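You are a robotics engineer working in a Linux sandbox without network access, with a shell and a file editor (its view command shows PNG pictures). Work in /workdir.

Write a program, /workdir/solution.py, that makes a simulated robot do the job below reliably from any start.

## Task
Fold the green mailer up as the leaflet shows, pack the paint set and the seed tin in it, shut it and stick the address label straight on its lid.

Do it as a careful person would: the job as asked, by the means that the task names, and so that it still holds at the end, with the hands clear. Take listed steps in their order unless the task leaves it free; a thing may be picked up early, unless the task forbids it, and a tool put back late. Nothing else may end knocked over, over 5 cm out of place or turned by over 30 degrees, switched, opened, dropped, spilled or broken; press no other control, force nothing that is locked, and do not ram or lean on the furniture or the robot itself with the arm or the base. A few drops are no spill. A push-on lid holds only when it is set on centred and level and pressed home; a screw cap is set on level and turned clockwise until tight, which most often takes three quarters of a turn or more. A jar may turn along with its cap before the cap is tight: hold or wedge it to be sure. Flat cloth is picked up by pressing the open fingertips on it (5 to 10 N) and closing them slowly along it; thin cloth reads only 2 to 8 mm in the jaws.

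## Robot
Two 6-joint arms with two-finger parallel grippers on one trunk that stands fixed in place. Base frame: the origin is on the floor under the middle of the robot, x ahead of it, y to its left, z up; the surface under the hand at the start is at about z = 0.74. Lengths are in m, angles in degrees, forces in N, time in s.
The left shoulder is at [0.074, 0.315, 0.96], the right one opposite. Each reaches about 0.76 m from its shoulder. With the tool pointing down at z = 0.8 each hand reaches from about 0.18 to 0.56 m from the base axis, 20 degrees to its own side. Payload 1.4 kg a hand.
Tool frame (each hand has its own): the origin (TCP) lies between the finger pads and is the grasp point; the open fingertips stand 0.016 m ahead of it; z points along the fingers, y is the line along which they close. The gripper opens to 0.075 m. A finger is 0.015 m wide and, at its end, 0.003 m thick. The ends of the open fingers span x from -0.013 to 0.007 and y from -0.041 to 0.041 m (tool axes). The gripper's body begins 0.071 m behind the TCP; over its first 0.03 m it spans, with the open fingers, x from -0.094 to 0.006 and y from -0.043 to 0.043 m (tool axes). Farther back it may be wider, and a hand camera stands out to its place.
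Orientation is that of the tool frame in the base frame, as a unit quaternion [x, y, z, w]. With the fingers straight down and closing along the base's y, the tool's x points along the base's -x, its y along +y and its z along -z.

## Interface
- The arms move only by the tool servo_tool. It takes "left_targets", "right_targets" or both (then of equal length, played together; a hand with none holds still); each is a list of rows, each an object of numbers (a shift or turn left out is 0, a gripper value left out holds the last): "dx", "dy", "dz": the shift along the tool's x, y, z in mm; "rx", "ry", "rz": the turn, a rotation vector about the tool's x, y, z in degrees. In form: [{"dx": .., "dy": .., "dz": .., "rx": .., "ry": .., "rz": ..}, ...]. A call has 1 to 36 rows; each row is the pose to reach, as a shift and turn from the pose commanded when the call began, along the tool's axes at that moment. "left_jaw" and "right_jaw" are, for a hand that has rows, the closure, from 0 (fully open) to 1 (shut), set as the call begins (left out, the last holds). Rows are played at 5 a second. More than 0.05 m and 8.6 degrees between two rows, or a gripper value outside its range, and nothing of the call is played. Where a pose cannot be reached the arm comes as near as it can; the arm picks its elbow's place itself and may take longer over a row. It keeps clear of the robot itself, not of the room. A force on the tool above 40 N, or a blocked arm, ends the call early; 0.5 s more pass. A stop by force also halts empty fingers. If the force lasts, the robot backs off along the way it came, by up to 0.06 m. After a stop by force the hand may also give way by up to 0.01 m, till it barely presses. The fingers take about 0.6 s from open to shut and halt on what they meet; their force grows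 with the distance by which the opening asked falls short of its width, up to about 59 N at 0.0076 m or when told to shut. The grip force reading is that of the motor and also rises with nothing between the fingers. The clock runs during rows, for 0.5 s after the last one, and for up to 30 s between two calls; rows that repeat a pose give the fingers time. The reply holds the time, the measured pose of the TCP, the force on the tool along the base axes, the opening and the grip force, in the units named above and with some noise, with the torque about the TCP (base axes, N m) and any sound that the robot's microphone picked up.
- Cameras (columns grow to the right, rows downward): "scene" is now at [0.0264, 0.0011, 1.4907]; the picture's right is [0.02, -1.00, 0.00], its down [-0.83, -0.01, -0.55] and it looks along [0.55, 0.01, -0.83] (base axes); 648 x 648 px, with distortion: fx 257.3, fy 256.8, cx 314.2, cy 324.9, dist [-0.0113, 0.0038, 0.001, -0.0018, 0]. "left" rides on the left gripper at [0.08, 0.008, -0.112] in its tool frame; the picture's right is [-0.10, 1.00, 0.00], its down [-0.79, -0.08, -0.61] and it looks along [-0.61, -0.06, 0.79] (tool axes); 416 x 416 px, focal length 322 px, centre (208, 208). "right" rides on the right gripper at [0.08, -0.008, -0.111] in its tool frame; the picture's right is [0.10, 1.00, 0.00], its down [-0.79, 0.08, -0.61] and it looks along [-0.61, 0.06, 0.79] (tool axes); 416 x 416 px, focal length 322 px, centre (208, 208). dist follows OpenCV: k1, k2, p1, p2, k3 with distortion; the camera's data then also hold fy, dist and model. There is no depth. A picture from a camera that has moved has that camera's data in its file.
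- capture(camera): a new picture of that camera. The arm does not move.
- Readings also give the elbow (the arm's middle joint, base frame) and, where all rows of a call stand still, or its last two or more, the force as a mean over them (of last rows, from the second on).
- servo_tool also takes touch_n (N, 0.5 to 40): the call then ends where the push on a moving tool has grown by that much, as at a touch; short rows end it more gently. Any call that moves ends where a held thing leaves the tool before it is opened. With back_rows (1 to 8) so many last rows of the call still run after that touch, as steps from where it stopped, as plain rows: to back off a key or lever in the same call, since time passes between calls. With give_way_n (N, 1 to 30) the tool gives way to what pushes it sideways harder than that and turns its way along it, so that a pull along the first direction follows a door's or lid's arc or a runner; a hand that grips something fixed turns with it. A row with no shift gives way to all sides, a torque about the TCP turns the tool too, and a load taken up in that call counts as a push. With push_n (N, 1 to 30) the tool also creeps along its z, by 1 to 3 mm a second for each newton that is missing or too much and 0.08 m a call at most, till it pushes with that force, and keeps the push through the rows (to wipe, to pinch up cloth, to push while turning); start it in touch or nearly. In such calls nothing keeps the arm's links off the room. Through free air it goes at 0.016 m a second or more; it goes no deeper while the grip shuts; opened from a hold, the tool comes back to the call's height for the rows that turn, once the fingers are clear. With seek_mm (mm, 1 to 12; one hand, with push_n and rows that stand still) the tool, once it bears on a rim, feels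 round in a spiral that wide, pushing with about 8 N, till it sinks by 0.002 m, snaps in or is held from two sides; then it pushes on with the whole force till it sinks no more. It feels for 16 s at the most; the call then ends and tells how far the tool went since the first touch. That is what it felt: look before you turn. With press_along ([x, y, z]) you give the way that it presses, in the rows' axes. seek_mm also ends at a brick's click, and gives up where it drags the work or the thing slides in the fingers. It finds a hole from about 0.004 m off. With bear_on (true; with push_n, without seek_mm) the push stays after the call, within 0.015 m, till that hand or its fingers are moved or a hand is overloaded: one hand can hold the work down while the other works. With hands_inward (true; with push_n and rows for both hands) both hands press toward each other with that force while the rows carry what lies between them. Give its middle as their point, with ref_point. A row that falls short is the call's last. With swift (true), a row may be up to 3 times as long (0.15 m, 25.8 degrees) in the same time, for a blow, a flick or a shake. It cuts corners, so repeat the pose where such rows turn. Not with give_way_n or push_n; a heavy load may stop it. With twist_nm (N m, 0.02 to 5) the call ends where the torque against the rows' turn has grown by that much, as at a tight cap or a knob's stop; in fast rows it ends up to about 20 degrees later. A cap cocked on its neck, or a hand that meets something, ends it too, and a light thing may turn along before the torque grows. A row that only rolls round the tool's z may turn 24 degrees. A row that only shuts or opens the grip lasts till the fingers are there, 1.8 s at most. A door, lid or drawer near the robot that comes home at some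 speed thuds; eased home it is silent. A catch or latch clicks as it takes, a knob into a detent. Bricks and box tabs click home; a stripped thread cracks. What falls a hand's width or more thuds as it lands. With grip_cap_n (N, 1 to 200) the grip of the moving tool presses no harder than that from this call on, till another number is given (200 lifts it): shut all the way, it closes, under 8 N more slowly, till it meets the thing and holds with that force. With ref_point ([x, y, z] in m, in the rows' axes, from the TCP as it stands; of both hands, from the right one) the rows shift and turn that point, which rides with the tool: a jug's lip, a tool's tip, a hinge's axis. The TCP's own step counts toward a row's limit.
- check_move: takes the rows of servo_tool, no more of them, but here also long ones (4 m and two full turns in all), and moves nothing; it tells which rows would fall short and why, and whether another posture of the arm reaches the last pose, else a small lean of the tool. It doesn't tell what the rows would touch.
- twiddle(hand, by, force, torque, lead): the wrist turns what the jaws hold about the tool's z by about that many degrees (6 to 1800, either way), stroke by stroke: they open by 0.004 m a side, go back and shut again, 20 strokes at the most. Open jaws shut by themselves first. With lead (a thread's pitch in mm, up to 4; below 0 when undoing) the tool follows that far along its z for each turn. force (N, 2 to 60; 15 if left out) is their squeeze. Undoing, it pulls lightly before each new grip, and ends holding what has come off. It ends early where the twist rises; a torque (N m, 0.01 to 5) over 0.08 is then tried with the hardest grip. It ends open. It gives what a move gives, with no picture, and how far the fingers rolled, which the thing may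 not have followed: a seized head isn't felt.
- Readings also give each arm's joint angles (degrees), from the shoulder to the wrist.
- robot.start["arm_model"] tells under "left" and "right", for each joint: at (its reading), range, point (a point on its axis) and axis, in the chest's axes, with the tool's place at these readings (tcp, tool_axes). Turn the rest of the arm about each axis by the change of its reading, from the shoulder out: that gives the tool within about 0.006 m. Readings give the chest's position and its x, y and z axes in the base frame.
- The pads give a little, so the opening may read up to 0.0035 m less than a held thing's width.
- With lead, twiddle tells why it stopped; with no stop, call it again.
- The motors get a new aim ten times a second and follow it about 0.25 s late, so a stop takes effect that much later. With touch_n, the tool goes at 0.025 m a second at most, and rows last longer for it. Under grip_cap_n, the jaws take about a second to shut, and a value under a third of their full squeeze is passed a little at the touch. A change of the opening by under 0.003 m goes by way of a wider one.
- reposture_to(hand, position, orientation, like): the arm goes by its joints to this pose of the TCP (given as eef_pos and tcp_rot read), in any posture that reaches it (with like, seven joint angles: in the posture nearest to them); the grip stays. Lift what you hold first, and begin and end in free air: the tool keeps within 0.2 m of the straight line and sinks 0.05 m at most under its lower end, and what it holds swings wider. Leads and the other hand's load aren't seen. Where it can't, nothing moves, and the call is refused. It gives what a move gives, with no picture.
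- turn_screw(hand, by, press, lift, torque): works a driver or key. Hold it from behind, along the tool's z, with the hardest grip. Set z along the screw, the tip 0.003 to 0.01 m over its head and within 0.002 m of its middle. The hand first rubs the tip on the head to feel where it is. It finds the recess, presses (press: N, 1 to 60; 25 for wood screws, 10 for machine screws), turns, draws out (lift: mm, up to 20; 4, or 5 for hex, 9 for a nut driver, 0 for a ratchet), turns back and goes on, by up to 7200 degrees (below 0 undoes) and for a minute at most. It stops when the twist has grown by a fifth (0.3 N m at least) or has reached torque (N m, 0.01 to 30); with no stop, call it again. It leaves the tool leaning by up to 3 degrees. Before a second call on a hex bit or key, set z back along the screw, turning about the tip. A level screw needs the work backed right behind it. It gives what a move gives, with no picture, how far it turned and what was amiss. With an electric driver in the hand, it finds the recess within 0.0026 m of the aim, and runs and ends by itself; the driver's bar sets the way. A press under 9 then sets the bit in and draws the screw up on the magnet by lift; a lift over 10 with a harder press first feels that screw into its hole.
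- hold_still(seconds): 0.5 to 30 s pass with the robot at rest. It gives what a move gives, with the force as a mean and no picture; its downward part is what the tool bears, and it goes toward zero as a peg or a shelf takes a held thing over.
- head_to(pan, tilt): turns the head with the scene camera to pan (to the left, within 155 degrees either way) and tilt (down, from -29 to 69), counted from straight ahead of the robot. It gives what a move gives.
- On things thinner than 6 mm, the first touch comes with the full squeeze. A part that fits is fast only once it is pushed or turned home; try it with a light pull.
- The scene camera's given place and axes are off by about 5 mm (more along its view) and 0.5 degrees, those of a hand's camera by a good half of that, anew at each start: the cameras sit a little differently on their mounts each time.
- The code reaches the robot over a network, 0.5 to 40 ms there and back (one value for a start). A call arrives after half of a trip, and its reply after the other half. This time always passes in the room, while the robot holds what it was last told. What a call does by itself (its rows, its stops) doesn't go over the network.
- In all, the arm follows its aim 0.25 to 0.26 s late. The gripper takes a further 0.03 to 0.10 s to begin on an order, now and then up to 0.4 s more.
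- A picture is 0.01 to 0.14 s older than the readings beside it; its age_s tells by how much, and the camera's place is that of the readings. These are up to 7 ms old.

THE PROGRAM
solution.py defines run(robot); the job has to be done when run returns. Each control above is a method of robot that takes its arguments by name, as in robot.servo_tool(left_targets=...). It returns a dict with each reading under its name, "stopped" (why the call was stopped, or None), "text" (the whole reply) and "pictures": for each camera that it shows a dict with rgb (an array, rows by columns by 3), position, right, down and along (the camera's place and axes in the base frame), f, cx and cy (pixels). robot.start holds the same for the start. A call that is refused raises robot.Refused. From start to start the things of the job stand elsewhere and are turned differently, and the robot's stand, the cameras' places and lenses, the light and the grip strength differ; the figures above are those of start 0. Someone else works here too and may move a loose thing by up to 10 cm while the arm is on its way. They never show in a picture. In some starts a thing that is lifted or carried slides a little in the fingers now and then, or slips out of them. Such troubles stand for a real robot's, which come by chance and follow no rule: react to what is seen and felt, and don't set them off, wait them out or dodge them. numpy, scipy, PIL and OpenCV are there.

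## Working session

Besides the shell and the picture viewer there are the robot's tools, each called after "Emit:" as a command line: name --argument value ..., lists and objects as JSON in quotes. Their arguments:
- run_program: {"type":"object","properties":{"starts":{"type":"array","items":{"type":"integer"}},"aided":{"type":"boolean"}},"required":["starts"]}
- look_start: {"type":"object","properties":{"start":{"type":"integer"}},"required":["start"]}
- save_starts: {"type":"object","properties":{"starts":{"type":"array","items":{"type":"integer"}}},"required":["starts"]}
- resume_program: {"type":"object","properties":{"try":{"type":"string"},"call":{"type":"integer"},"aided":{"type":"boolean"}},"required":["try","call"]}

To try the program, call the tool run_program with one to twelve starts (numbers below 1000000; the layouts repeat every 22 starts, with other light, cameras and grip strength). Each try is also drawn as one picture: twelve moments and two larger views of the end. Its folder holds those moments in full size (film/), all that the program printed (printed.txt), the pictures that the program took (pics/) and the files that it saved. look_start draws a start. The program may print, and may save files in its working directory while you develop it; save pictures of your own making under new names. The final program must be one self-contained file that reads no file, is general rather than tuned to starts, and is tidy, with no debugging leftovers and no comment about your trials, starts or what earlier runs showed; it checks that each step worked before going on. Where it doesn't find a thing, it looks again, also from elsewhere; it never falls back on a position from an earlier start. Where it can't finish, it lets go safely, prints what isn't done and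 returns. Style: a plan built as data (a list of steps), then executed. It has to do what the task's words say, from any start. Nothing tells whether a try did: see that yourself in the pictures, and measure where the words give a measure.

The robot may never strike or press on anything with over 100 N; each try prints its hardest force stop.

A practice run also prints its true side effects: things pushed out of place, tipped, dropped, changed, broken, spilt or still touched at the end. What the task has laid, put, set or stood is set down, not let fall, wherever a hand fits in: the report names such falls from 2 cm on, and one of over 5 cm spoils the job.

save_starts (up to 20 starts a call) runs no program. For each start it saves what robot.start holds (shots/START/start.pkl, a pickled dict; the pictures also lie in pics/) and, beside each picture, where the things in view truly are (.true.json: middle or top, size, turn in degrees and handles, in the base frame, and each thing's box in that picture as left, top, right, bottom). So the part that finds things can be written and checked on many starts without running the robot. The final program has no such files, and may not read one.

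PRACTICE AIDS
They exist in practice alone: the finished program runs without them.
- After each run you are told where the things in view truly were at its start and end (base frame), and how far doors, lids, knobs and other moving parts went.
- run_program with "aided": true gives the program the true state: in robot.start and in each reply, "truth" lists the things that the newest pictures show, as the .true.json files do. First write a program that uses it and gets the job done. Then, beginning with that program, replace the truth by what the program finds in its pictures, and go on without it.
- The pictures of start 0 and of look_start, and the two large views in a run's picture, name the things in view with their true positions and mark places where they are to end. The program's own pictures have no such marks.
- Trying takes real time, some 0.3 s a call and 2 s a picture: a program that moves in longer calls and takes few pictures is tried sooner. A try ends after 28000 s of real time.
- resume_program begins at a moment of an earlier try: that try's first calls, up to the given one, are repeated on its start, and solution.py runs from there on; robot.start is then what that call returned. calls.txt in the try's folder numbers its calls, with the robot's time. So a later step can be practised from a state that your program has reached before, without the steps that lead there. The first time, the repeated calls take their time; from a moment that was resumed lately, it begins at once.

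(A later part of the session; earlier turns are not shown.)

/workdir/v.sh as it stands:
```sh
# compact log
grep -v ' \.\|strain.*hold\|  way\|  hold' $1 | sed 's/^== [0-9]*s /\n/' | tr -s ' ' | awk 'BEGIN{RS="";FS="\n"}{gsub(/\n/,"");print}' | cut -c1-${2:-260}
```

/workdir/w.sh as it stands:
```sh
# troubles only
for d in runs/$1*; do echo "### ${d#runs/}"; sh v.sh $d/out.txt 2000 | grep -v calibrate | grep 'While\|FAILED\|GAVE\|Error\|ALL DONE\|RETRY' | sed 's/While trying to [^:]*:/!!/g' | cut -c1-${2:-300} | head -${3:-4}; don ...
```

Emit:
run_program --starts '[66,67,70,71,73,75,79,81,82,84,85,86]'

```text
start 66: the program ran to its end; ended at 2677 s after 1627 calls; force stops 1, the hardest at 40 N; side effects: none; picture: runs/095_start66/film.png
truly, at the start (base frame, m): green mailer middle [0.427, 0.067, 0.741], turned -109.0 degrees; green mailer inside top [0.431, 0.066, 0.743], turned -109.0 degrees; seed tin middle [0.706, 0.428, 0.758], turned 64.0 degrees; address label middle [0.431, -0.278, 0.815], turned -86.0 degrees; green mailer right front ear middle [0.308, -0.013, 0.741], turned to -0.0 degrees (shut 90.0, open 0.0); green mailer right wall top middle [0.375, -0.084, 0.741], turned to 0.0 degrees (shut 90.0, open 0.0); green mailer right inner wall middle [0.364, -0.116, 0.741], turned to 0.0 degrees (shut 90.0, open 0.0); green mailer right outer wall middle [0.386, -0.051, 0.741], turned to -0.0 degrees (shut 90.0, open 0.0); green mailer left front ear middle [0.383, 0.204, 0.741], turned to -0.0 degrees (shut 90.0, open 0.0); green mailer left inner wall middle [0.49, 0.251, 0.741], turned to 0.0 degrees (shut 90.0, open 0.0); green mailer front wall middle [0.344, 0.096, 0.741], turned to 0.0 degrees (shut 90.0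, open 0.0); green mailer left wall top middle [0.479, 0.218, 0.741], turned to 0.0 degrees (shut 90.0, open 0.0); green mailer left outer wall middle [0.468, 0.185, 0.741], turned to -0.0 degrees (shut 90.0, open 0.0); green mailer right back ear middle [0.471, -0.07, 0.741], turned to 0.0 degrees (shut 90.0, open 0.0); green mailer back wall middle [0.51, 0.038, 0.741], turned to -0.0 degrees (shut 90.0, open 0.0); green mailer left back ear middle [0.546, 0.148, 0.741], turned to 0.0 degrees (shut 90.0, open 0.0)
truly, at the end (base frame, m): green mailer middle [0.344, 0.106, 0.741], turned -110.0 degrees; paint set middle [0.356, 0.148, 0.752], turned -22.0 degrees; green mailer inside top [0.348, 0.104, 0.743], turned -110.0 degrees; seed tin middle [0.353, 0.063, 0.752], turned 35.0 degrees; address label middle [0.431, -0.279, 0.815], turned -85.0 degrees; green mailer left front ear middle [0.343, 0.202, 0.774], turned to 89.5 degrees (shut 90.0, open 0.0); green mailer left lid wing middle [0.37, 0.182, 0.817], turned to 92.7 degrees (shut 90.0, open 0.0); green mailer left wall top middle [0.375, 0.19, 0.805], turned to 87.6 degrees (shut 90.0, open 0.0); green mailer tuck flap middle [0.286, 0.127, 0.868], turned to 31.6 degrees (shut 90.0, open 0.0); green mailer left outer wall middle [0.376, 0.193, 0.773], turned to 89.5 degrees (shut 90.0, open 0.0); label feeder middle [0.476, -0.275, 0.777], turned -85.0 degrees; green mailer left inner wall middle [0.374, 0.187, 0.774], turned to 91.7 degrees (shut 90.0, open 0.0)
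truly, parts that move: green mailer right front ear turns from 90 (shut) to 0 (open) degrees: -0 at the start, -18.3 to 134.5 on the way, 89.5 at the end; green mailer right wall top turns from 90 (shut) to 0 (open) degrees: 0 at the start, -0.5 to 98.1 on the way, 89 at the end; green mailer right inner wall turns from 90 (shut) to 0 (open) degrees: 0 at the start, -0.5 to 106.9 on the way, 90.3 at the end; green mailer right outer wall turns from 90 (shut) to 0 (open) degrees: -0 at the start, -0.1 to 90.4 on the way, 89.5 at the end; green mailer left front ear turns from 90 (shut) to 0 (open) degrees: -0 at the start, -18.3 to 150.1 on the way, 89.5 at the end; green mailer left inner wall turns from 90 (shut) to 0 (open) degrees: 0 at the start, 0 to 111.1 on the way, 91.7 at the end; green mailer front wall turns from 90 (shut) to 0 (open) degrees: 0 at the start, 0 to 143 on the way, 84.6 at the end; green mailer left wall top turns from 90 (shut) to 0 (open) degrees: 0 at the start, -2.5 to 99.3 on the way, 87.6 at the end

start 67: the program ran to its end; ended at 2609 s after 1608 calls; force stops 0; side effects: none; picture: runs/095_start67/film.png
truly, at the start (base frame, m): green mailer middle [0.535, 0.043, 0.741], turned 44.0 degrees; paint set middle [0.404, 0.361, 0.758], turned 140.0 degrees; green mailer inside top [0.533, 0.046, 0.743], turned 44.0 degrees; seed tin middle [0.463, 0.43, 0.758], turned 140.0 degrees; address label middle [0.437, -0.235, 0.815], turned -120.0 degrees; green mailer tuck flap middle [0.358, 0.229, 0.741], turned to -0.0 degrees (shut 90.0, open 0.0); green mailer left lid wing middle [0.339, 0.097, 0.741], turned to 0.0 degrees (shut 90.0, open 0.0); label feeder middle [0.476, -0.258, 0.777], turned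 -120.0 degrees; green mailer lid middle [0.415, 0.169, 0.741], turned to -0.0 degrees (shut 90.0, open 0.0); green mailer left back ear middle [0.392, 0.026, 0.741], turned to 0.0 degrees (shut 90.0, open 0.0); green mailer back wall middle [0.475, 0.106, 0.741], turned to -0.0 degrees (shut 90.0, open 0.0); green mailer right lid wing middle [0.491, 0.242, 0.741], turned to 0.0 degrees (shut 90.0, open 0.0); gift board middle [0.435, 0.398, 0.744], turned 140.0 degrees; green mailer right back ear middle [0.559, 0.185, 0.741], turned to 0.0 degrees (shut 90.0, open 0.0); green mailer left outer wall middle [0.445, -0.044, 0.741], turned to -0.0 degrees (shut 90.0, open 0.0); green mailer left wall top middle [0.42, -0.068, 0.741], turned to 0.0 degrees (shut 90.0, open 0.0)
truly, at the end (base frame, m): address label middle [0.393, -0.006, 0.804], turned -101.0 degrees; gift board middle [0.435, 0.398, 0.744], turned 140.0 degrees
truly, parts that move: green mailer tuck flap turns from 90 (shut) to 0 (open) degrees: -0 at the start, -0 to 116.6 on the way, 87.3 at the end; green mailer left lid wing turns from 90 (shut) to 0 (open) degrees: 0 at the start, 0 to 137.8 on the way, 89 at the end; green mailer lid turns from 90 (shut) to 0 (open) degrees: -0 at the start, -6.3 to 92.1 on the way, 92.1 at the end; green mailer left back ear turns from 90 (shut) to 0 (open) degrees: 0 at the start, -10.6 to 142.3 on the way, 89.5 at the end; green mailer back wall turns from 90 (shut) to 0 (open) degrees: -0 at the start, -0 to 141.2 on the way, 90.3 at the end; green mailer right lid wing turns from 90 (shut) to 0 (open) degrees: 0 at the start, 0 to 150.5 on the way, 89.7 at the end; green mailer right back ear turns from 90 (shut) to 0 (open) degrees: 0 at the start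, -10.6 to 141.5 on the way, 89.5 at the end; green mailer left outer wall turns from 90 (shut) to 0 (open) degrees: -0 at the start, -0 to 90.5 on the way, 89.6 at the end

start 70: the program ran to its end; ended at 1960 s after 1233 calls; force stops 0; side effects: none; picture: runs/095_start70/film.png
truly, at the start (base frame, m): green mailer middle [0.466, 0.093, 0.741], turned 154.0 degrees; paint set middle [0.386, 0.536, 0.758], turned -17.0 degrees; green mailer inside top [0.465, 0.09, 0.743], turned 154.0 degrees; seed tin middle [0.359, 0.45, 0.758], turned -17.0 degrees; address label middle [0.391, -0.255, 0.815], turned -100.0 degrees; green mailer right lid wing middle [0.295, -0.018, 0.741], turned to 0.0 degrees (shut 90.0, open 0.0); green mailer right back ear middle [0.325, 0.066, 0.741], turned to 0.0 degrees (shut 90.0, open 0.0); green mailer lid middle [0.39, -0.064, 0.741], turned to -0.0 degrees (shut 90.0, open 0.0); green mailer tuck flap middle [0.354, -0.138, 0.741], turned to -0.0 degrees (shut 90.0, open 0.0); gift board middle [0.372, 0.49, 0.744], turned -17.0 degrees; green mailer right front ear middle [0.401, 0.221, 0.741], turned to -0.0 degrees (shut 90.0, open 0.0); green mailer back wall middle [0.428, 0.014, 0.741], turned to -0.0 degrees (shut 90.0, open 0.0); green mailer right inner wall middle [0.292, 0.178, 0.741], turned to 0.0 degrees (shut 90.0, open 0.0); green mailer right outer wall middle [0.354, 0.148, 0.741], turned to -0.0 degrees (shut 90.0, open 0.0); green mailer right wall top middle [0.323, 0.163, 0.741], turned to 0.0 degrees (shut 90.0, open 0.0); green mailer left lid wing middle [0.485, -0.11, 0.741], turned to 0.0 degrees (shut 90.0, open 0.0)
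truly, at the end (base frame, m): green mailer middle [0.402, 0.024, 0.741], turned -111.0 degrees; paint set middle [0.386, 0.536, 0.758], turned -17.0 degrees; green mailer inside top [0.406, 0.023, 0.743], turned -111.0 degrees; seed tin middle [0.359, 0.45, 0.758], turned -17.0 degrees; address label middle [0.391, -0.255, 0.815], turned -100.0 degrees; gift board middle [0.372, 0.49, 0.744], turned -17.0 degrees; label feeder middle [0.436, -0.263, 0.777], turned -100.0 degrees
truly, parts that move: green mailer right lid wing turns from 90 (shut) to 0 (open) degrees: 0 at the start, 0 to 6.4 on the way, 0.8 at the end; green mailer right back ear turns from 90 (shut) to 0 (open) degrees: 0 at the start, -10.9 to 140.7 on the way, 83.6 at the end; green mailer lid turns from 90 (shut) to 0 (open) degrees: -0 at the start, -1.4 to 14.1 on the way, -0.3 at the end; green mailer tuck flap turns from 90 (shut) to 0 (open) degrees: -0 at the start, -0.6 to 0.2 on the way, -0.4 at the end; green mailer right front ear turns from 90 (shut) to 0 (open) degrees: -0 at the start, -12.2 to 144.7 on the way, 86 at the end; green mailer back wall turns from 90 (shut) to 0 (open) degrees: -0 at the start, -0 to 141.4 on the way, 85.8 at the end; green mailer right inner wall turns from 90 (shut) to 0 (open) degrees: 0 at the start, -0.4 to 25.2 on the way, 10.8 at the end; green mailer right outer wall turns from 90 (shut) to 0 (open) degrees: -0 at the start, -0 to 90.4 on the way, 51 at the end

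start 71: the program ran to its end; ended at 2818 s after 1847 calls; force stops 2, the hardest at 40 N; side effects: none; picture: runs/095_start71/film.png
truly, at the start (base frame, m): green mailer middle [0.527, 0.019, 0.741], turned 76.0 degrees; paint set middle [0.393, 0.315, 0.758], turned 173.0 degrees; green mailer inside top [0.523, 0.02, 0.743], turned 76.0 degrees; seed tin middle [0.404, 0.405, 0.758], turned 173.0 degrees; address label middle [0.418, -0.26, 0.815], turned -98.0 degrees; green mailer right lid wing middle [0.384, 0.164, 0.741], turned to 0.0 degrees (shut 90.0, open 0.0); green mailer left lid wing middle [0.332, -0.04, 0.741], turned to 0.0 degrees (shut 90.0, open 0.0); green mailer tuck flap middle [0.278, 0.082, 0.741], turned to -0.0 degrees (shut 90.0, open 0.0); gift board middle [0.399, 0.363, 0.744], turned 173.0 degrees; green mailer right back ear middle [0.472, 0.152, 0.741], turned to 0.0 degrees (shut 90.0, open 0.0); green mailer lid middle [0.358, 0.062, 0.741], turned to -0.0 degrees (shut 90.0, open 0.0); green mailer left back ear middle [0.415, -0.071, 0.741], turned to 0.0 degrees (shut 90.0, open 0.0); green mailer back wall middle [0.442, 0.041, 0.741], turned to -0.0 degrees (shut 90.0, open 0.0); green mailer right wall top middle [0.567, 0.174, 0.741], turned to 0.0 degrees (shut 90.0, open 0.0); green mailer right outer wall middle [0.558, 0.14, 0.741], turned to -0.0 degrees (shut 90.0, open 0.0); green mailer right inner wall middle [0.575, 0.207, 0.741], turned to 0.0 degrees (shut 90.0, open 0.0)
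truly, at the end (base frame, m): address label middle [0.42, -0.026, 0.804], turned -93.0 degrees; gift board middle [0.399, 0.363, 0.744], turned 173.0 degrees; label feeder middle [0.463, -0.266, 0.777], turned -98.0 degrees
truly, parts that move: green mailer right lid wing turns from 90 (shut) to 0 (open) degrees: 0 at the start, -5.5 to 153.1 on the way, 91.4 at the end; green mailer left lid wing turns from 90 (shut) to 0 (open) degrees: 0 at the start, -12.4 to 149.1 on the way, 89.1 at the end; green mailer tuck flap turns from 90 (shut) to 0 (open) degrees: -0 at the start, -0.3 to 114.7 on the way, 87.8 at the end; green mailer right back ear turns from 90 (shut) to 0 (open) degrees: 0 at the start, -11 to 146.4 on the way, 89.5 at the end; green mailer lid turns from 90 (shut) to 0 (open) degrees: -0 at the start, -6 to 91.7 on the way, 91.7 at the end; green mailer left back ear turns from 90 (shut) to 0 (open) degrees: 0 at the start, -11 to 142.8 on the way, 89.5 at the end; green mailer back wall turns from 90 (shut) to 0 (open) degrees: -0 at the start, -0 to 141.4 on the way, 90.7 at the end; green mailer right wall top turns from 90 (shut) to 0 (open) degrees: 0 at the start, -1.5 to 98.1 on the way, 92.8 at the end

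start 73: the program ran to its end; ended at 2347 s after 1466 calls; force stops 0; side effects: none; picture: runs/095_start73/film.png
truly, at the start (base frame, m): green mailer middle [0.519, 0.123, 0.741], turned 151.0 degrees; paint set middle [0.619, 0.454, 0.758], turned 70.0 degrees; green mailer inside top [0.517, 0.119, 0.743], turned 151.0 degrees; seed tin middle [0.704, 0.424, 0.758], turned 70.0 degrees; address label middle [0.479, -0.259, 0.815], turned -108.0 degrees; green mailer right lid wing middle [0.342, 0.021, 0.741], turned to 0.0 degrees (shut 90.0, open 0.0); green mailer tuck flap middle [0.395, -0.102, 0.741], turned to -0.0 degrees (shut 90.0, open 0.0); green mailer lid middle [0.435, -0.03, 0.741], turned to -0.0 degrees (shut 90.0, open 0.0); green mailer right back ear middle [0.377, 0.103, 0.741], turned to 0.0 degrees (shut 90.0, open 0.0); green mailer back wall middle [0.477, 0.046, 0.741], turned to -0.0 degrees (shut 90.0, open 0.0); green mailer left lid wing middle [0.527, -0.081, 0.741], turned to 0.0 degrees (shut 90.0, open 0.0); green mailer right outer wall middle [0.41, 0.184, 0.741], turned to -0.0 degrees (shut 90.0, open 0.0); green mailer right wall top middle [0.38, 0.201, 0.741], turned to 0.0 degrees (shut 90.0, open 0.0); green mailer right inner wall middle [0.35, 0.217, 0.741], turned to 0.0 degrees (shut 90.0, open 0.0); green mailer left back ear middle [0.578, -0.009, 0.741], turned to 0.0 degrees (shut 90.0, open 0.0); label feeder middle [0.522, -0.273, 0.777], turned -108.0 degrees
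truly, at the end (base frame, m): address label middle [0.416, -0.025, 0.804], turned -94.0 degrees
truly, parts that move: green mailer right lid wing turns from 90 (shut) to 0 (open) degrees: 0 at the start, -1.5 to 151.6 on the way, 90 at the end; green mailer tuck flap turns from 90 (shut) to 0 (open) degrees: -0 at the start, -0.5 to 117.6 on the way, 87.6 at the end; green mailer lid turns from 90 (shut) to 0 (open) degrees: -0 at the start, -6.3 to 91.9 on the way, 91.9 at the end; green mailer right back ear turns from 90 (shut) to 0 (open) degrees: 0 at the start, -9.1 to 143.2 on the way, 89.5 at the end; green mailer back wall turns from 90 (shut) to 0 (open) degrees: -0 at the start, -0 to 140.5 on the way, 90.5 at the end; green mailer left lid wing turns from 90 (shut) to 0 (open) degrees: 0 at the start, 0 to 146.9 on the way, 89 at the end; green mailer right outer wall turns from 90 (shut) to 0 (open) degrees: -0 at the start, -0.1 to 90.5 on the way, 89.6 at the end; green mailer right wall top turns from 90 (shut) to 0 (open) degrees: 0 at the start, -2.8 to 99.1 on the way, 91.6 at the end

start 75: the program ran to its end; ended at 2721 s after 1736 calls; force stops 0; side effects: none; picture: runs/095_start75/film.png
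truly, at the start (base frame, m): green mailer middle [0.351, 0.207, 0.741], turned -86.0 degrees; paint set middle [0.584, 0.571, 0.758], turned -41.0 degrees; green mailer inside top [0.355, 0.207, 0.743], turned -86.0 degrees; seed tin middle [0.525, 0.503, 0.758], turned -41.0 degrees; address label middle [0.438, -0.205, 0.815], turned -89.0 degrees; green mailer right front ear middle [0.272, 0.086, 0.741], turned to -0.0 degrees (shut 90.0, open 0.0); green mailer left inner wall middle [0.337, 0.4, 0.741], turned to 0.0 degrees (shut 90.0, open 0.0); green mailer left wall top middle [0.34, 0.366, 0.741], turned to 0.0 degrees (shut 90.0, open 0.0); green mailer right wall top middle [0.361, 0.047, 0.741], turned to 0.0 degrees (shut 90.0, open 0.0); green mailer right outer wall middle [0.359, 0.082, 0.741], turned to -0.0 degrees (shut 90.0, open 0.0); green mailer right inner wall middle [0.364, 0.013, 0.741], turned to 0.0 degrees (shut 90.0, open 0.0); green mailer left outer wall middle [0.342, 0.331, 0.741], turned to -0.0 degrees (shut 90.0, open 0.0); green mailer left front ear middle [0.256, 0.316, 0.741], turned to -0.0 degrees (shut 90.0, open 0.0); green mailer front wall middle [0.263, 0.201, 0.741], turned to 0.0 degrees (shut 90.0, open 0.0); green mailer left back ear middle [0.429, 0.327, 0.741], turned to 0.0 degrees (shut 90.0, open 0.0); green mailer right back ear middle [0.445, 0.098, 0.741], turned to 0.0 degrees (shut 90.0, open 0.0)
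truly, at the end (base frame, m): address label middle [0.414, -0.021, 0.804], turned -98.0 degrees; gift board middle [0.552, 0.535, 0.744], turned -40.0 degrees
truly, parts that move: green mailer right front ear turns from 90 (shut) to 0 (open) degrees: -0 at the start, -14.7 to 145.5 on the way, 89.5 at the end; green mailer left inner wall turns from 90 (shut) to 0 (open) degrees: 0 at the start, 0 to 104.5 on the way, 87.7 at the end; green mailer left wall top turns from 90 (shut) to 0 (open) degrees: 0 at the start, -2.5 to 98.7 on the way, 91.7 at the end; green mailer right wall top turns from 90 (shut) to 0 (open) degrees: 0 at the start, -2.9 to 98.2 on the way, 93.4 at the end; green mailer right outer wall turns from 90 (shut) to 0 (open) degrees: -0 at the start, -0.1 to 90.4 on the way, 89.6 at the end; green mailer right inner wall turns from 90 (shut) to 0 (open) degrees: 0 at the start, 0 to 105.5 on the way, 86 at the end; green mailer left outer wall turns from 90 (shut) to 0 (open) degrees: -0 at the start, -0.1 to 90.5 on the way, 89.6 at the end; green mailer left front ear turns from 90 (shut) to 0 (open) degrees: -0 at the start, -14.7 to 146.8 on the way, 89.5 at the end

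start 79: the program ran to its end; ended at 1800 s after 1120 calls; force stops 1, the hardest at 40 N; side effects: none; picture: runs/095_start79/film.png
truly, at the start (base frame, m): green mailer middle [0.449, 0.074, 0.741], turned -114.0 degrees; paint set middle [0.426, 0.369, 0.758], turned -180.0 degrees; green mailer inside top [0.452, 0.072, 0.743], turned -114.0 degrees; seed tin middle [0.425, 0.459, 0.758], turned -180.0 degrees; address label middle [0.414, -0.292, 0.815], turned -100.0 degrees; green mailer right front ear middle [0.322, 0.005, 0.741], turned to -0.0 degrees (shut 90.0, open 0.0); green mailer right inner wall middle [0.369, -0.103, 0.741], turned to 0.0 degrees (shut 90.0, open 0.0); green mailer right wall top middle [0.383, -0.072, 0.741], turned to 0.0 degrees (shut 90.0, open 0.0); green mailer right outer wall middle [0.397, -0.04, 0.741], turned to -0.0 degrees (shut 90.0, open 0.0); green mailer front wall middle [0.369, 0.11, 0.741], turned to 0.0 degrees (shut 90.0, open 0.0); green mailer right back ear middle [0.481, -0.066, 0.741], turned to 0.0 degrees (shut 90.0, open 0.0); green mailer back wall middle [0.529, 0.038, 0.741], turned to -0.0 degrees (shut 90.0, open 0.0); gift board middle [0.425, 0.417, 0.744], turned -180.0 degrees; label feeder middle [0.458, -0.3, 0.777], turned -100.0 degrees; green mailer right lid wing middle [0.565, -0.094, 0.741], turned to 0.0 degrees (shut 90.0, open 0.0); green mailer left front ear middle [0.417, 0.214, 0.741], turned to -0.0 degrees (shut 90.0, open 0.0)
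truly, at the end (base frame, m): green mailer middle [0.392, -0.015, 0.741], turned -100.0 degrees; paint set middle [0.426, 0.369, 0.758], turned -180.0 degrees; green mailer inside top [0.396, -0.016, 0.743], turned -100.0 degrees; seed tin middle [0.425, 0.459, 0.758], turned -180.0 degrees; address label middle [0.414, -0.293, 0.815], turned -100.0 degrees; gift board middle [0.425, 0.417, 0.744], turned -180.0 degrees; label feeder middle [0.458, -0.3, 0.777], turned -100.0 degrees; green mailer right inner wall middle [0.365, -0.158, 0.826], turned to 21.9 degrees (shut 90.0, open 0.0)
truly, parts that move: green mailer right front ear turns from 90 (shut) to 0 (open) degrees: -0 at the start, -14.6 to 151.7 on the way, 90.7 at the end; green mailer right inner wall turns from 90 (shut) to 0 (open) degrees: 0 at the start, -0.1 to 43.9 on the way, 21.9 at the end; green mailer right wall top turns from 90 (shut) to 0 (open) degrees: 0 at the start, -3.1 to 13.7 on the way, 1.4 at the end; green mailer right outer wall turns from 90 (shut) to 0 (open) degrees: -0 at the start, -0.1 to 90.5 on the way, 51 at the end; green mailer front wall turns from 90 (shut) to 0 (open) degrees: 0 at the start, 0 to 142 on the way, 87.5 at the end; green mailer right back ear turns from 90 (shut) to 0 (open) degrees: 0 at the start, -10.9 to 142 on the way, 84.4 at the end; green mailer back wall turns from 90 (shut) to 0 (open) degrees: -0 at the start, -0 to 141.3 on the way, 86.3 at the end; green mailer right lid wing turns from 90 (shut) to 0 (open) degrees: 0 at the start, 0 to 0.2 on the way, 0.1 at the end

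start 81: the program ran to its end; ended at 1726 s after 1053 calls; force stops 0; side effects: none; picture: runs/095_start81/film.png
truly, at the start (base frame, m): green mailer middle [0.373, 0.099, 0.741], turned -111.0 degrees; paint set middle [0.433, 0.455, 0.758], turned -75.0 degrees; green mailer inside top [0.376, 0.098, 0.743], turned -111.0 degrees; seed tin middle [0.346, 0.431, 0.758], turned -75.0 degrees; address label middle [0.405, -0.29, 0.815], turned -69.0 degrees; label feeder middle [0.447, -0.273, 0.777], turned -69.0 degrees; green mailer left front ear middle [0.333, 0.238, 0.741], turned to -0.0 degrees (shut 90.0, open 0.0); green mailer left outer wall middle [0.417, 0.216, 0.741], turned to -0.0 degrees (shut 90.0, open 0.0); green mailer front wall middle [0.291, 0.131, 0.741], turned to 0.0 degrees (shut 90.0, open 0.0); green mailer left wall top middle [0.43, 0.249, 0.741], turned to 0.0 degrees (shut 90.0, open 0.0); green mailer left inner wall middle [0.442, 0.281, 0.741], turned to 0.0 degrees (shut 90.0, open 0.0); green mailer left back ear middle [0.495, 0.176, 0.741], turned to 0.0 degrees (shut 90.0, open 0.0); gift board middle [0.387, 0.443, 0.744], turned -75.0 degrees; green mailer right front ear middle [0.251, 0.023, 0.741], turned to -0.0 degrees (shut 90.0, open 0.0); green mailer back wall middle [0.455, 0.068, 0.741], turned to -0.0 degrees (shut 90.0, open 0.0); green mailer right inner wall middle [0.303, -0.082, 0.741], turned to 0.0 degrees (shut 90.0, open 0.0)
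truly, at the end (base frame, m): green mailer middle [0.408, 0.0, 0.741], turned -109.0 degrees; paint set middle [0.433, 0.455, 0.758], turned -75.0 degrees; green mailer inside top [0.412, -0.001, 0.743], turned -109.0 degrees; seed tin middle [0.346, 0.431, 0.758], turned -75.0 degrees; address label middle [0.405, -0.29, 0.815], turned -69.0 degrees; gift board middle [0.387, 0.443, 0.744], turned -75.0 degrees; label feeder middle [0.447, -0.274, 0.777], turned -69.0 degrees
truly, parts that move: green mailer left front ear turns from 90 (shut) to 0 (open) degrees: -0 at the start, -13.3 to 155.2 on the way, 89.5 at the end; green mailer left outer wall turns from 90 (shut) to 0 (open) degrees: -0 at the start, -0.1 to 90.5 on the way, 89.5 at the end; green mailer front wall turns from 90 (shut) to 0 (open) degrees: 0 at the start, 0 to 141.3 on the way, 86.9 at the end; green mailer left wall top turns from 90 (shut) to 0 (open) degrees: 0 at the start, -3.7 to 98.8 on the way, 89.4 at the end; green mailer left inner wall turns from 90 (shut) to 0 (open) degrees: 0 at the start, 0 to 111.2 on the way, 90 at the end; green mailer left back ear turns from 90 (shut) to 0 (open) degrees: 0 at the start, -10.6 to 143.6 on the way, 89.5 at the end; green mailer right front ear turns from 90 (shut) to 0 (open) degrees: -0 at the start, -13.3 to 142.6 on the way, 84.8 at the end; green mailer back wall turns from 90 (shut) to 0 (open) degrees: -0 at the start, -0.1 to 141.2 on the way, 87.8 at the end

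start 82: the program ran to its end; ended at 2306 s after 1441 calls; force stops 0; side effects: none; picture: runs/095_start82/film.png
truly, at the start (base frame, m): green mailer middle [0.44, 0.021, 0.741], turned -94.0 degrees; paint set middle [0.459, 0.448, 0.758], turned 6.0 degrees; green mailer inside top [0.444, 0.021, 0.743], turned -94.0 degrees; seed tin middle [0.468, 0.358, 0.758], turned 6.0 degrees; address label middle [0.467, -0.293, 0.815], turned -100.0 degrees; green mailer left front ear middle [0.36, 0.141, 0.741], turned to -0.0 degrees (shut 90.0, open 0.0); label feeder middle [0.511, -0.301, 0.777], turned -100.0 degrees; green mailer left wall top middle [0.45, 0.181, 0.741], turned to 0.0 degrees (shut 90.0, open 0.0); green mailer left inner wall middle [0.452, 0.215, 0.741], turned to 0.0 degrees (shut 90.0, open 0.0); green mailer left outer wall middle [0.447, 0.146, 0.741], turned to -0.0 degrees (shut 90.0, open 0.0); green mailer front wall middle [0.352, 0.026, 0.741], turned to 0.0 degrees (shut 90.0, open 0.0); green mailer right inner wall middle [0.428, -0.173, 0.741], turned to 0.0 degrees (shut 90.0, open 0.0); green mailer right wall top middle [0.43, -0.139, 0.741], turned to 0.0 degrees (shut 90.0, open 0.0); green mailer left back ear middle [0.533, 0.13, 0.741], turned to 0.0 degrees (shut 90.0, open 0.0); green mailer right front ear middle [0.346, -0.088, 0.741], turned to -0.0 degrees (shut 90.0, open 0.0); gift board middle [0.464, 0.4, 0.744], turned 6.0 degrees
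truly, at the end (base frame, m): address label middle [0.395, -0.031, 0.804], turned -94.0 degrees; gift board middle [0.464, 0.4, 0.744], turned 6.0 degrees; label feeder middle [0.511, -0.301, 0.777], turned -100.0 degrees
truly, parts that move: green mailer left front ear turns from 90 (shut) to 0 (open) degrees: -0 at the start, -16.7 to 145.4 on the way, 89.5 at the end; green mailer left wall top turns from 90 (shut) to 0 (open) degrees: 0 at the start, -2.4 to 98.1 on the way, 92.2 at the end; green mailer left inner wall turns from 90 (shut) to 0 (open) degrees: 0 at the start, 0 to 109.6 on the way, 87.1 at the end; green mailer left outer wall turns from 90 (shut) to 0 (open) degrees: -0 at the start, -0.1 to 90.4 on the way, 89.6 at the end; green mailer front wall turns from 90 (shut) to 0 (open) degrees: 0 at the start, 0 to 142.4 on the way, 86.8 at the end; green mailer right inner wall turns from 90 (shut) to 0 (open) degrees: 0 at the start, 0 to 110.8 on the way, 88.3 at the end; green mailer right wall top turns from 90 (shut) to 0 (open) degrees: 0 at the start, -3 to 98.1 on the way, 91 at the end; green mailer left back ear turns from 90 (shut) to 0 (open) degrees: 0 at the start, -1.1 to 145.4 on the way, 89.5 at the end

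start 84: the program ran to its end; ended at 2431 s after 1512 calls; force stops 0; side effects: none; picture: runs/095_start84/film.png
truly, at the start (base frame, m): green mailer middle [0.375, 0.092, 0.741], turned -50.0 degrees; paint set middle [0.404, 0.481, 0.758], turned 122.0 degrees; green mailer inside top [0.378, 0.094, 0.743], turned -50.0 degrees; seed tin middle [0.481, 0.528, 0.758], turned 122.0 degrees; address label middle [0.395, -0.237, 0.815], turned -90.0 degrees; green mailer front wall middle [0.308, 0.036, 0.741], turned to 0.0 degrees (shut 90.0, open 0.0); green mailer right front ear middle [0.383, -0.052, 0.741], turned to -0.0 degrees (shut 90.0, open 0.0); green mailer left front ear middle [0.235, 0.124, 0.741], turned to -0.0 degrees (shut 90.0, open 0.0); green mailer right outer wall middle [0.456, -0.004, 0.741], turned to -0.0 degrees (shut 90.0, open 0.0); green mailer left outer wall middle [0.295, 0.188, 0.741], turned to -0.0 degrees (shut 90.0, open 0.0); green mailer right wall top middle [0.478, -0.031, 0.741], turned to 0.0 degrees (shut 90.0, open 0.0); green mailer left wall top middle [0.273, 0.214, 0.741], turned to 0.0 degrees (shut 90.0, open 0.0); green mailer back wall middle [0.443, 0.148, 0.741], turned to -0.0 degrees (shut 90.0, open 0.0); green mailer right inner wall middle [0.5, -0.057, 0.741], turned to 0.0 degrees (shut 90.0, open 0.0); green mailer left inner wall middle [0.251, 0.241, 0.741], turned to 0.0 degrees (shut 90.0, open 0.0); green mailer right back ear middle [0.516, 0.059, 0.741], turned to 0.0 degrees (shut 90.0, open 0.0)
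truly, at the end (base frame, m): address label middle [0.417, -0.013, 0.804], turned -94.0 degrees; gift board middle [0.445, 0.506, 0.744], turned 122.0 degrees; label feeder middle [0.44, -0.236, 0.777], turned -90.0 degrees
truly, parts that move: green mailer front wall turns from 90 (shut) to 0 (open) degrees: 0 at the start, 0 to 142 on the way, 87.5 at the end; green mailer right front ear turns from 90 (shut) to 0 (open) degrees: -0 at the start, -14.7 to 141.9 on the way, 89.5 at the end; green mailer left front ear turns from 90 (shut) to 0 (open) degrees: -0 at the start, -14.7 to 149.1 on the way, 89.5 at the end; green mailer right outer wall turns from 90 (shut) to 0 (open) degrees: -0 at the start, -0 to 90.5 on the way, 89.6 at the end; green mailer left outer wall turns from 90 (shut) to 0 (open) degrees: -0 at the start, -0 to 90.4 on the way, 89.6 at the end; green mailer right wall top turns from 90 (shut) to 0 (open) degrees: 0 at the start, -2.8 to 99.2 on the way, 91.9 at the end; green mailer left wall top turns from 90 (shut) to 0 (open) degrees: 0 at the start, -2.3 to 98.1 on the way, 88.8 at the end; green mailer back wall turns from 90 (shut) to 0 (open) degrees: -0 at the start, -0 to 141.5 on the way, 90.8 at the end

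start 85: the program ran to its end; ended at 2394 s after 1513 calls; force stops 0; side effects: none; picture: runs/095_start85/film.png
truly, at the start (base frame, m): green mailer middle [0.351, 0.001, 0.741], turned -114.0 degrees; paint set middle [0.589, 0.349, 0.758], turned -50.0 degrees; green mailer inside top [0.355, -0.001, 0.743], turned -114.0 degrees; seed tin middle [0.52, 0.291, 0.758], turned -50.0 degrees; address label middle [0.389, -0.39, 0.815], turned -83.0 degrees; green mailer right front ear middle [0.226, -0.07, 0.741], turned to -0.0 degrees (shut 90.0, open 0.0); green mailer right outer wall middle [0.301, -0.114, 0.741], turned to -0.0 degrees (shut 90.0, open 0.0); green mailer right wall top middle [0.287, -0.146, 0.741], turned to 0.0 degrees (shut 90.0, open 0.0); green mailer right inner wall middle [0.273, -0.177, 0.741], turned to 0.0 degrees (shut 90.0, open 0.0); green mailer front wall middle [0.271, 0.036, 0.741], turned to 0.0 degrees (shut 90.0, open 0.0); green mailer right back ear middle [0.384, -0.139, 0.741], turned to 0.0 degrees (shut 90.0, open 0.0); green mailer back wall middle [0.432, -0.035, 0.741], turned to -0.0 degrees (shut 90.0, open 0.0); green mailer right lid wing middle [0.469, -0.166, 0.741], turned to 0.0 degrees (shut 90.0, open 0.0); green mailer left front ear middle [0.318, 0.141, 0.741], turned to -0.0 degrees (shut 90.0, open 0.0); green mailer left outer wall middle [0.401, 0.115, 0.741], turned to -0.0 degrees (shut 90.0, open 0.0); green mailer lid middle [0.511, -0.069, 0.741], turned to -0.0 degrees (shut 90.0, open 0.0)
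truly, at the end (base frame, m): address label middle [0.416, -0.031, 0.803], turned -92.0 degrees; label feeder middle [0.433, -0.384, 0.777], turned -83.0 degrees
truly, parts that move: green mailer right front ear turns from 90 (shut) to 0 (open) degrees: -0 at the start, -7.6 to 149 on the way, 89.5 at the end; green mailer right outer wall turns from 90 (shut) to 0 (open) degrees: -0 at the start, -0.1 to 90.4 on the way, 89.6 at the end; green mailer right wall top turns from 90 (shut) to 0 (open) degrees: 0 at the start, -2.7 to 99.7 on the way, 93.2 at the end; green mailer right inner wall turns from 90 (shut) to 0 (open) degrees: 0 at the start, 0 to 108.4 on the way, 86.2 at the end; green mailer front wall turns from 90 (shut) to 0 (open) degrees: 0 at the start, 0 to 138.6 on the way, 86.5 at the end; green mailer right back ear turns from 90 (shut) to 0 (open) degrees: 0 at the start, -9.9 to 137.6 on the way, 89.5 at the end; green mailer back wall turns from 90 (shut) to 0 (open) degrees: -0 at the start, -0 to 140.9 on the way, 90.8 at the end; green mailer right lid wing turns from 90 (shut) to 0 (open) degrees: 0 at the start, 0 to 159.1 on the way, 95.1 at the end

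start 86: the program ran to its end; ended at 2377 s after 1483 calls; force stops 0; side effects: none; picture: runs/095_start86/film.png
truly, at the start (base frame, m): green mailer middle [0.467, 0.098, 0.741], turned -125.0 degrees; paint set middle [0.367, 0.402, 0.758], turned 39.0 degrees; green mailer inside top [0.47, 0.096, 0.743], turned -125.0 degrees; seed tin middle [0.424, 0.332, 0.758], turned 39.0 degrees; address label middle [0.419, -0.347, 0.815], turned -79.0 degrees; green mailer right front ear middle [0.33, 0.054, 0.741], turned to -0.0 degrees (shut 90.0, open 0.0); green mailer right inner wall middle [0.355, -0.061, 0.741], turned to 0.0 degrees (shut 90.0, open 0.0); green mailer right wall top middle [0.375, -0.033, 0.741], turned to 0.0 degrees (shut 90.0, open 0.0); green mailer front wall middle [0.395, 0.149, 0.741], turned to 0.0 degrees (shut 90.0, open 0.0); green mailer right outer wall middle [0.395, -0.004, 0.741], turned to -0.0 degrees (shut 90.0, open 0.0); green mailer left front ear middle [0.463, 0.242, 0.741], turned to -0.0 degrees (shut 90.0, open 0.0); gift board middle [0.397, 0.365, 0.744], turned 39.0 degrees; green mailer right back ear middle [0.472, -0.046, 0.741], turned to 0.0 degrees (shut 90.0, open 0.0); green mailer left outer wall middle [0.539, 0.2, 0.741], turned to -0.0 degrees (shut 90.0, open 0.0); green mailer left wall top middle [0.559, 0.229, 0.741], turned to 0.0 degrees (shut 90.0, open 0.0); green mailer left inner wall middle [0.579, 0.257, 0.741], turned to 0.0 degrees (shut 90.0, open 0.0)
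truly, at the end (base frame, m): address label middle [0.417, -0.033, 0.803], turned -90.0 degrees; gift board middle [0.397, 0.365, 0.744], turned 39.0 degrees; label feeder middle [0.463, -0.338, 0.777], turned -79.0 degrees
truly, parts that move: green mailer right front ear turns from 90 (shut) to 0 (open) degrees: -0 at the start, -11.6 to 143.7 on the way, 89.5 at the end; green mailer right inner wall turns from 90 (shut) to 0 (open) degrees: 0 at the start, 0 to 102.6 on the way, 87.4 at the end; green mailer right wall top turns from 90 (shut) to 0 (open) degrees: 0 at the start, -2 to 98.6 on the way, 91.9 at the end; green mailer front wall turns from 90 (shut) to 0 (open) degrees: 0 at the start, 0 to 140.5 on the way, 87.4 at the end; green mailer right outer wall turns from 90 (shut) to 0 (open) degrees: -0 at the start, -0.1 to 90.5 on the way, 89.6 at the end; green mailer left front ear turns from 90 (shut) to 0 (open) degrees: -0 at the start, -11.6 to 148.6 on the way, 89.5 at the end; green mailer right back ear turns from 90 (shut) to 0 (open) degrees: 0 at the start, -11.1 to 145.5 on the way, 89.5 at the end; green mailer left outer wall turns from 90 (shut) to 0 (open) degrees: -0 at the start, -0.1 to 90.4 on the way, 89.5 at the end
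```

```bash
cd /workdir; sh w.sh 095 230 12
```

```text
### 095_start66
#612 prise_side right  strain 0.8 (1s) seen Li=20 Ri=7 | seen Ro=3 Ri=1 | FAILED
#653 prise_side right RETRY strain 0.8 (3s) seen Ro=0 Ri=28 |
#718 raise_side left  strain 1.9 -> slide 400 20 -90 (5s) tow [-126, -21] [126, 19] 2x -> 402 23 -92 seen x=403 y=22 yaw=-92 | seen x=408 y=2 F=86 B=83 Lo=47 Lt=32 Li=26 Lw=-4 Rfe=0 | seen Lt=0 | FAILED
#800 raise_side left RETRY strain 0.5  seen x=411 B=79 Lt=32 Li=65 Rfe=80 Ri=34 |
#918 raise_side right  strain 1.9 (17s) stop 1614.2 stopped in row 7 (right hand): the force on the tool passed its limit at 40 N (the reading ['raise_side', 'follow'] seen x=416 Rfe=78 Rt=32 Ri=29 | seen Rt=0 | FAILED
#982 raise_side right RETRY strain 2.7 -> slide 400 20 -100 (47s) tow [-90, 9] 0x -> 404 13 -98 seen x=403 y=14 yaw=-98 Rfe=-0 Rbe=83 | seen Rfe=86 Rbe=87 Ro=44 Rt=32 Ri=62 |
#1480 press_lid left  seen x=402 lid=55 | seen | FAILED
#1514 press_lid left RETRY seen x=392 y=43 yaw=-107 | seen | FAILED
#1546 press_lid left RETRY seen x=348 y=106 | seen | FAILED
#1578 press_lid left RETRY seen | seen | FAILEDGAVE UP press the lid shut
### 095_start67
#98 prise_wing left  strain 7.4 -> slide 340 -10 -90 (1s) tow [35, 255] [-51, -88] 7x -> 440 -25 16 tow [-35, 255] [50, -88] 3x -> 450 -31 -3 tow [-35, 255] [50, -88] 4x -> 444 17 -33 stop 250.3 stopped in row 8 (right hand): the 
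#1558 press_label  strain 0.0  seen |ALL DONE 2596 cpu 502
### 095_start70
#742 raise_side left  strain 0.4  seen x=426 y=25 yaw=-63 F=84 B=68 tuck=1 Lo=49 Lt=32 Lw=29 Rfe=74 Ri=21 | seen Lt=0 | FAILED
#796 raise_side left RETRY strain 0.4 (4s) seen x=440 yaw=-70 B=82 Lbe=87 Lt=32 Lw=2 | seen Lt=0 | FAILED
#850 raise_side left RETRY strain 0.4 (9s) seen Lfe=92 Lt=32 Li=63 Rbe=82 |
#964 raise_side right  strain 3.3 -> slide 400 20 -110 (37s) tow [-90, 9] 5x -> 399 19 -111 seen x=398 yaw=-111 Lw=2 Rfe=76 Rbe=81 | seen Rfe=88 Rbe=85 Ro=50 Rt=32 Ri=21 | seen Rt=0 | FAILED
#1056 raise_side right RETRY strain 1.7 (53s) seen Rt=32 | seen Rt=0 | FAILED
#1110 raise_side right RETRY strain 1.7 (60s) seen Rt=32 | seen Rt=0 | FAILED
#1164 raise_side right RETRY strain 1.7 (66s) seen Rt=32 | seen Rt=0 | FAILEDGAVE UP raise the right side
### 095_start71
#1797 press_label  strain 0.0  seen lid=92 |ALL DONE 2805 cpu 546
### 095_start73
#1416 press_label  strain 0.0  seen |ALL DONE 2334 cpu 398
### 095_start75
#1688 press_label  strain 0.0  seen |ALL DONE 2708 cpu 586
### 095_start79
#831 raise_side right  strain 4.6 -> slide 400 20 -100 (8s) tow [-90, 9] 2x -> 402 16 -100 seen y=17 yaw=-100 | seen Ro=47 Rt=32 Ri=26 | seen Rbe=87 Rt=0 | FAILED
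#911 raise_side right RETRY strain 1.7 -> slide 400 -10 -100 (35s) tow [-90, 9] 2x -> 401 -10 -100 seen y=-9 Ri=23 | seen Rt=32 | seen Rt=0 | FAILED
#991 raise_side right RETRY strain 1.3 (35s) seen Rt=32 | seen Ro=51 Rt=0 | FAILED
#1045 raise_side right RETRY strain 1.3 (39s) stop 1731.3 stopped in row 5 (right hand): the force on the tool passed its limit at 40 N (the reading ['raise_side', 'follow'] seen F=86 Rt=32 | seen Rt=0 | FAILEDGAVE UP raise the ri
### 095_start81
#812 raise_side right  strain 5.4 -> slide 400 0 -110 (33s) tow [-90, 9] 2x -> 401 1 -108 seen y=1 yaw=-109 | seen Ro=49 Rt=32 | seen Rt=0 | FAILED
#888 raise_side right RETRY strain 1.3 (31s) seen Rt=32 | seen Rt=0 | FAILED
#938 raise_side right RETRY strain 1.3 (33s) seen Rt=32 | seen Rfe=88 Rt=0 | FAILED
#988 raise_side right RETRY strain 1.2 (43s) seen Rt=32 | seen Rt=0 | FAILEDGAVE UP raise the right side
### 095_start82
#1391 press_label  strain 0.0  seen |ALL DONE 2292 cpu 379
### 095_start84
#1462 press_label  strain 0.0  seen |ALL DONE 2417 cpu 426
### 095_start85
#625 raise_side left  strain 0.3  seen y=-15 F=83 B=82 Lo=49 Lt=32 Lw=14 | seen Lt=0 | FAILED
#679 raise_side left RETRY strain 0.3  seen Lt=32 Li=24 Lw=4 | seen Lt=0 | FAILED
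#733 raise_side left RETRY strain 0.2  seen Lt=32 Li=47 |
#1465 press_label  strain 0.0  seen |ALL DONE 2382 cpu 429
### 095_start86
#1433 press_label  strain 0.0  seen |ALL DONE 2364 cpu 385
```

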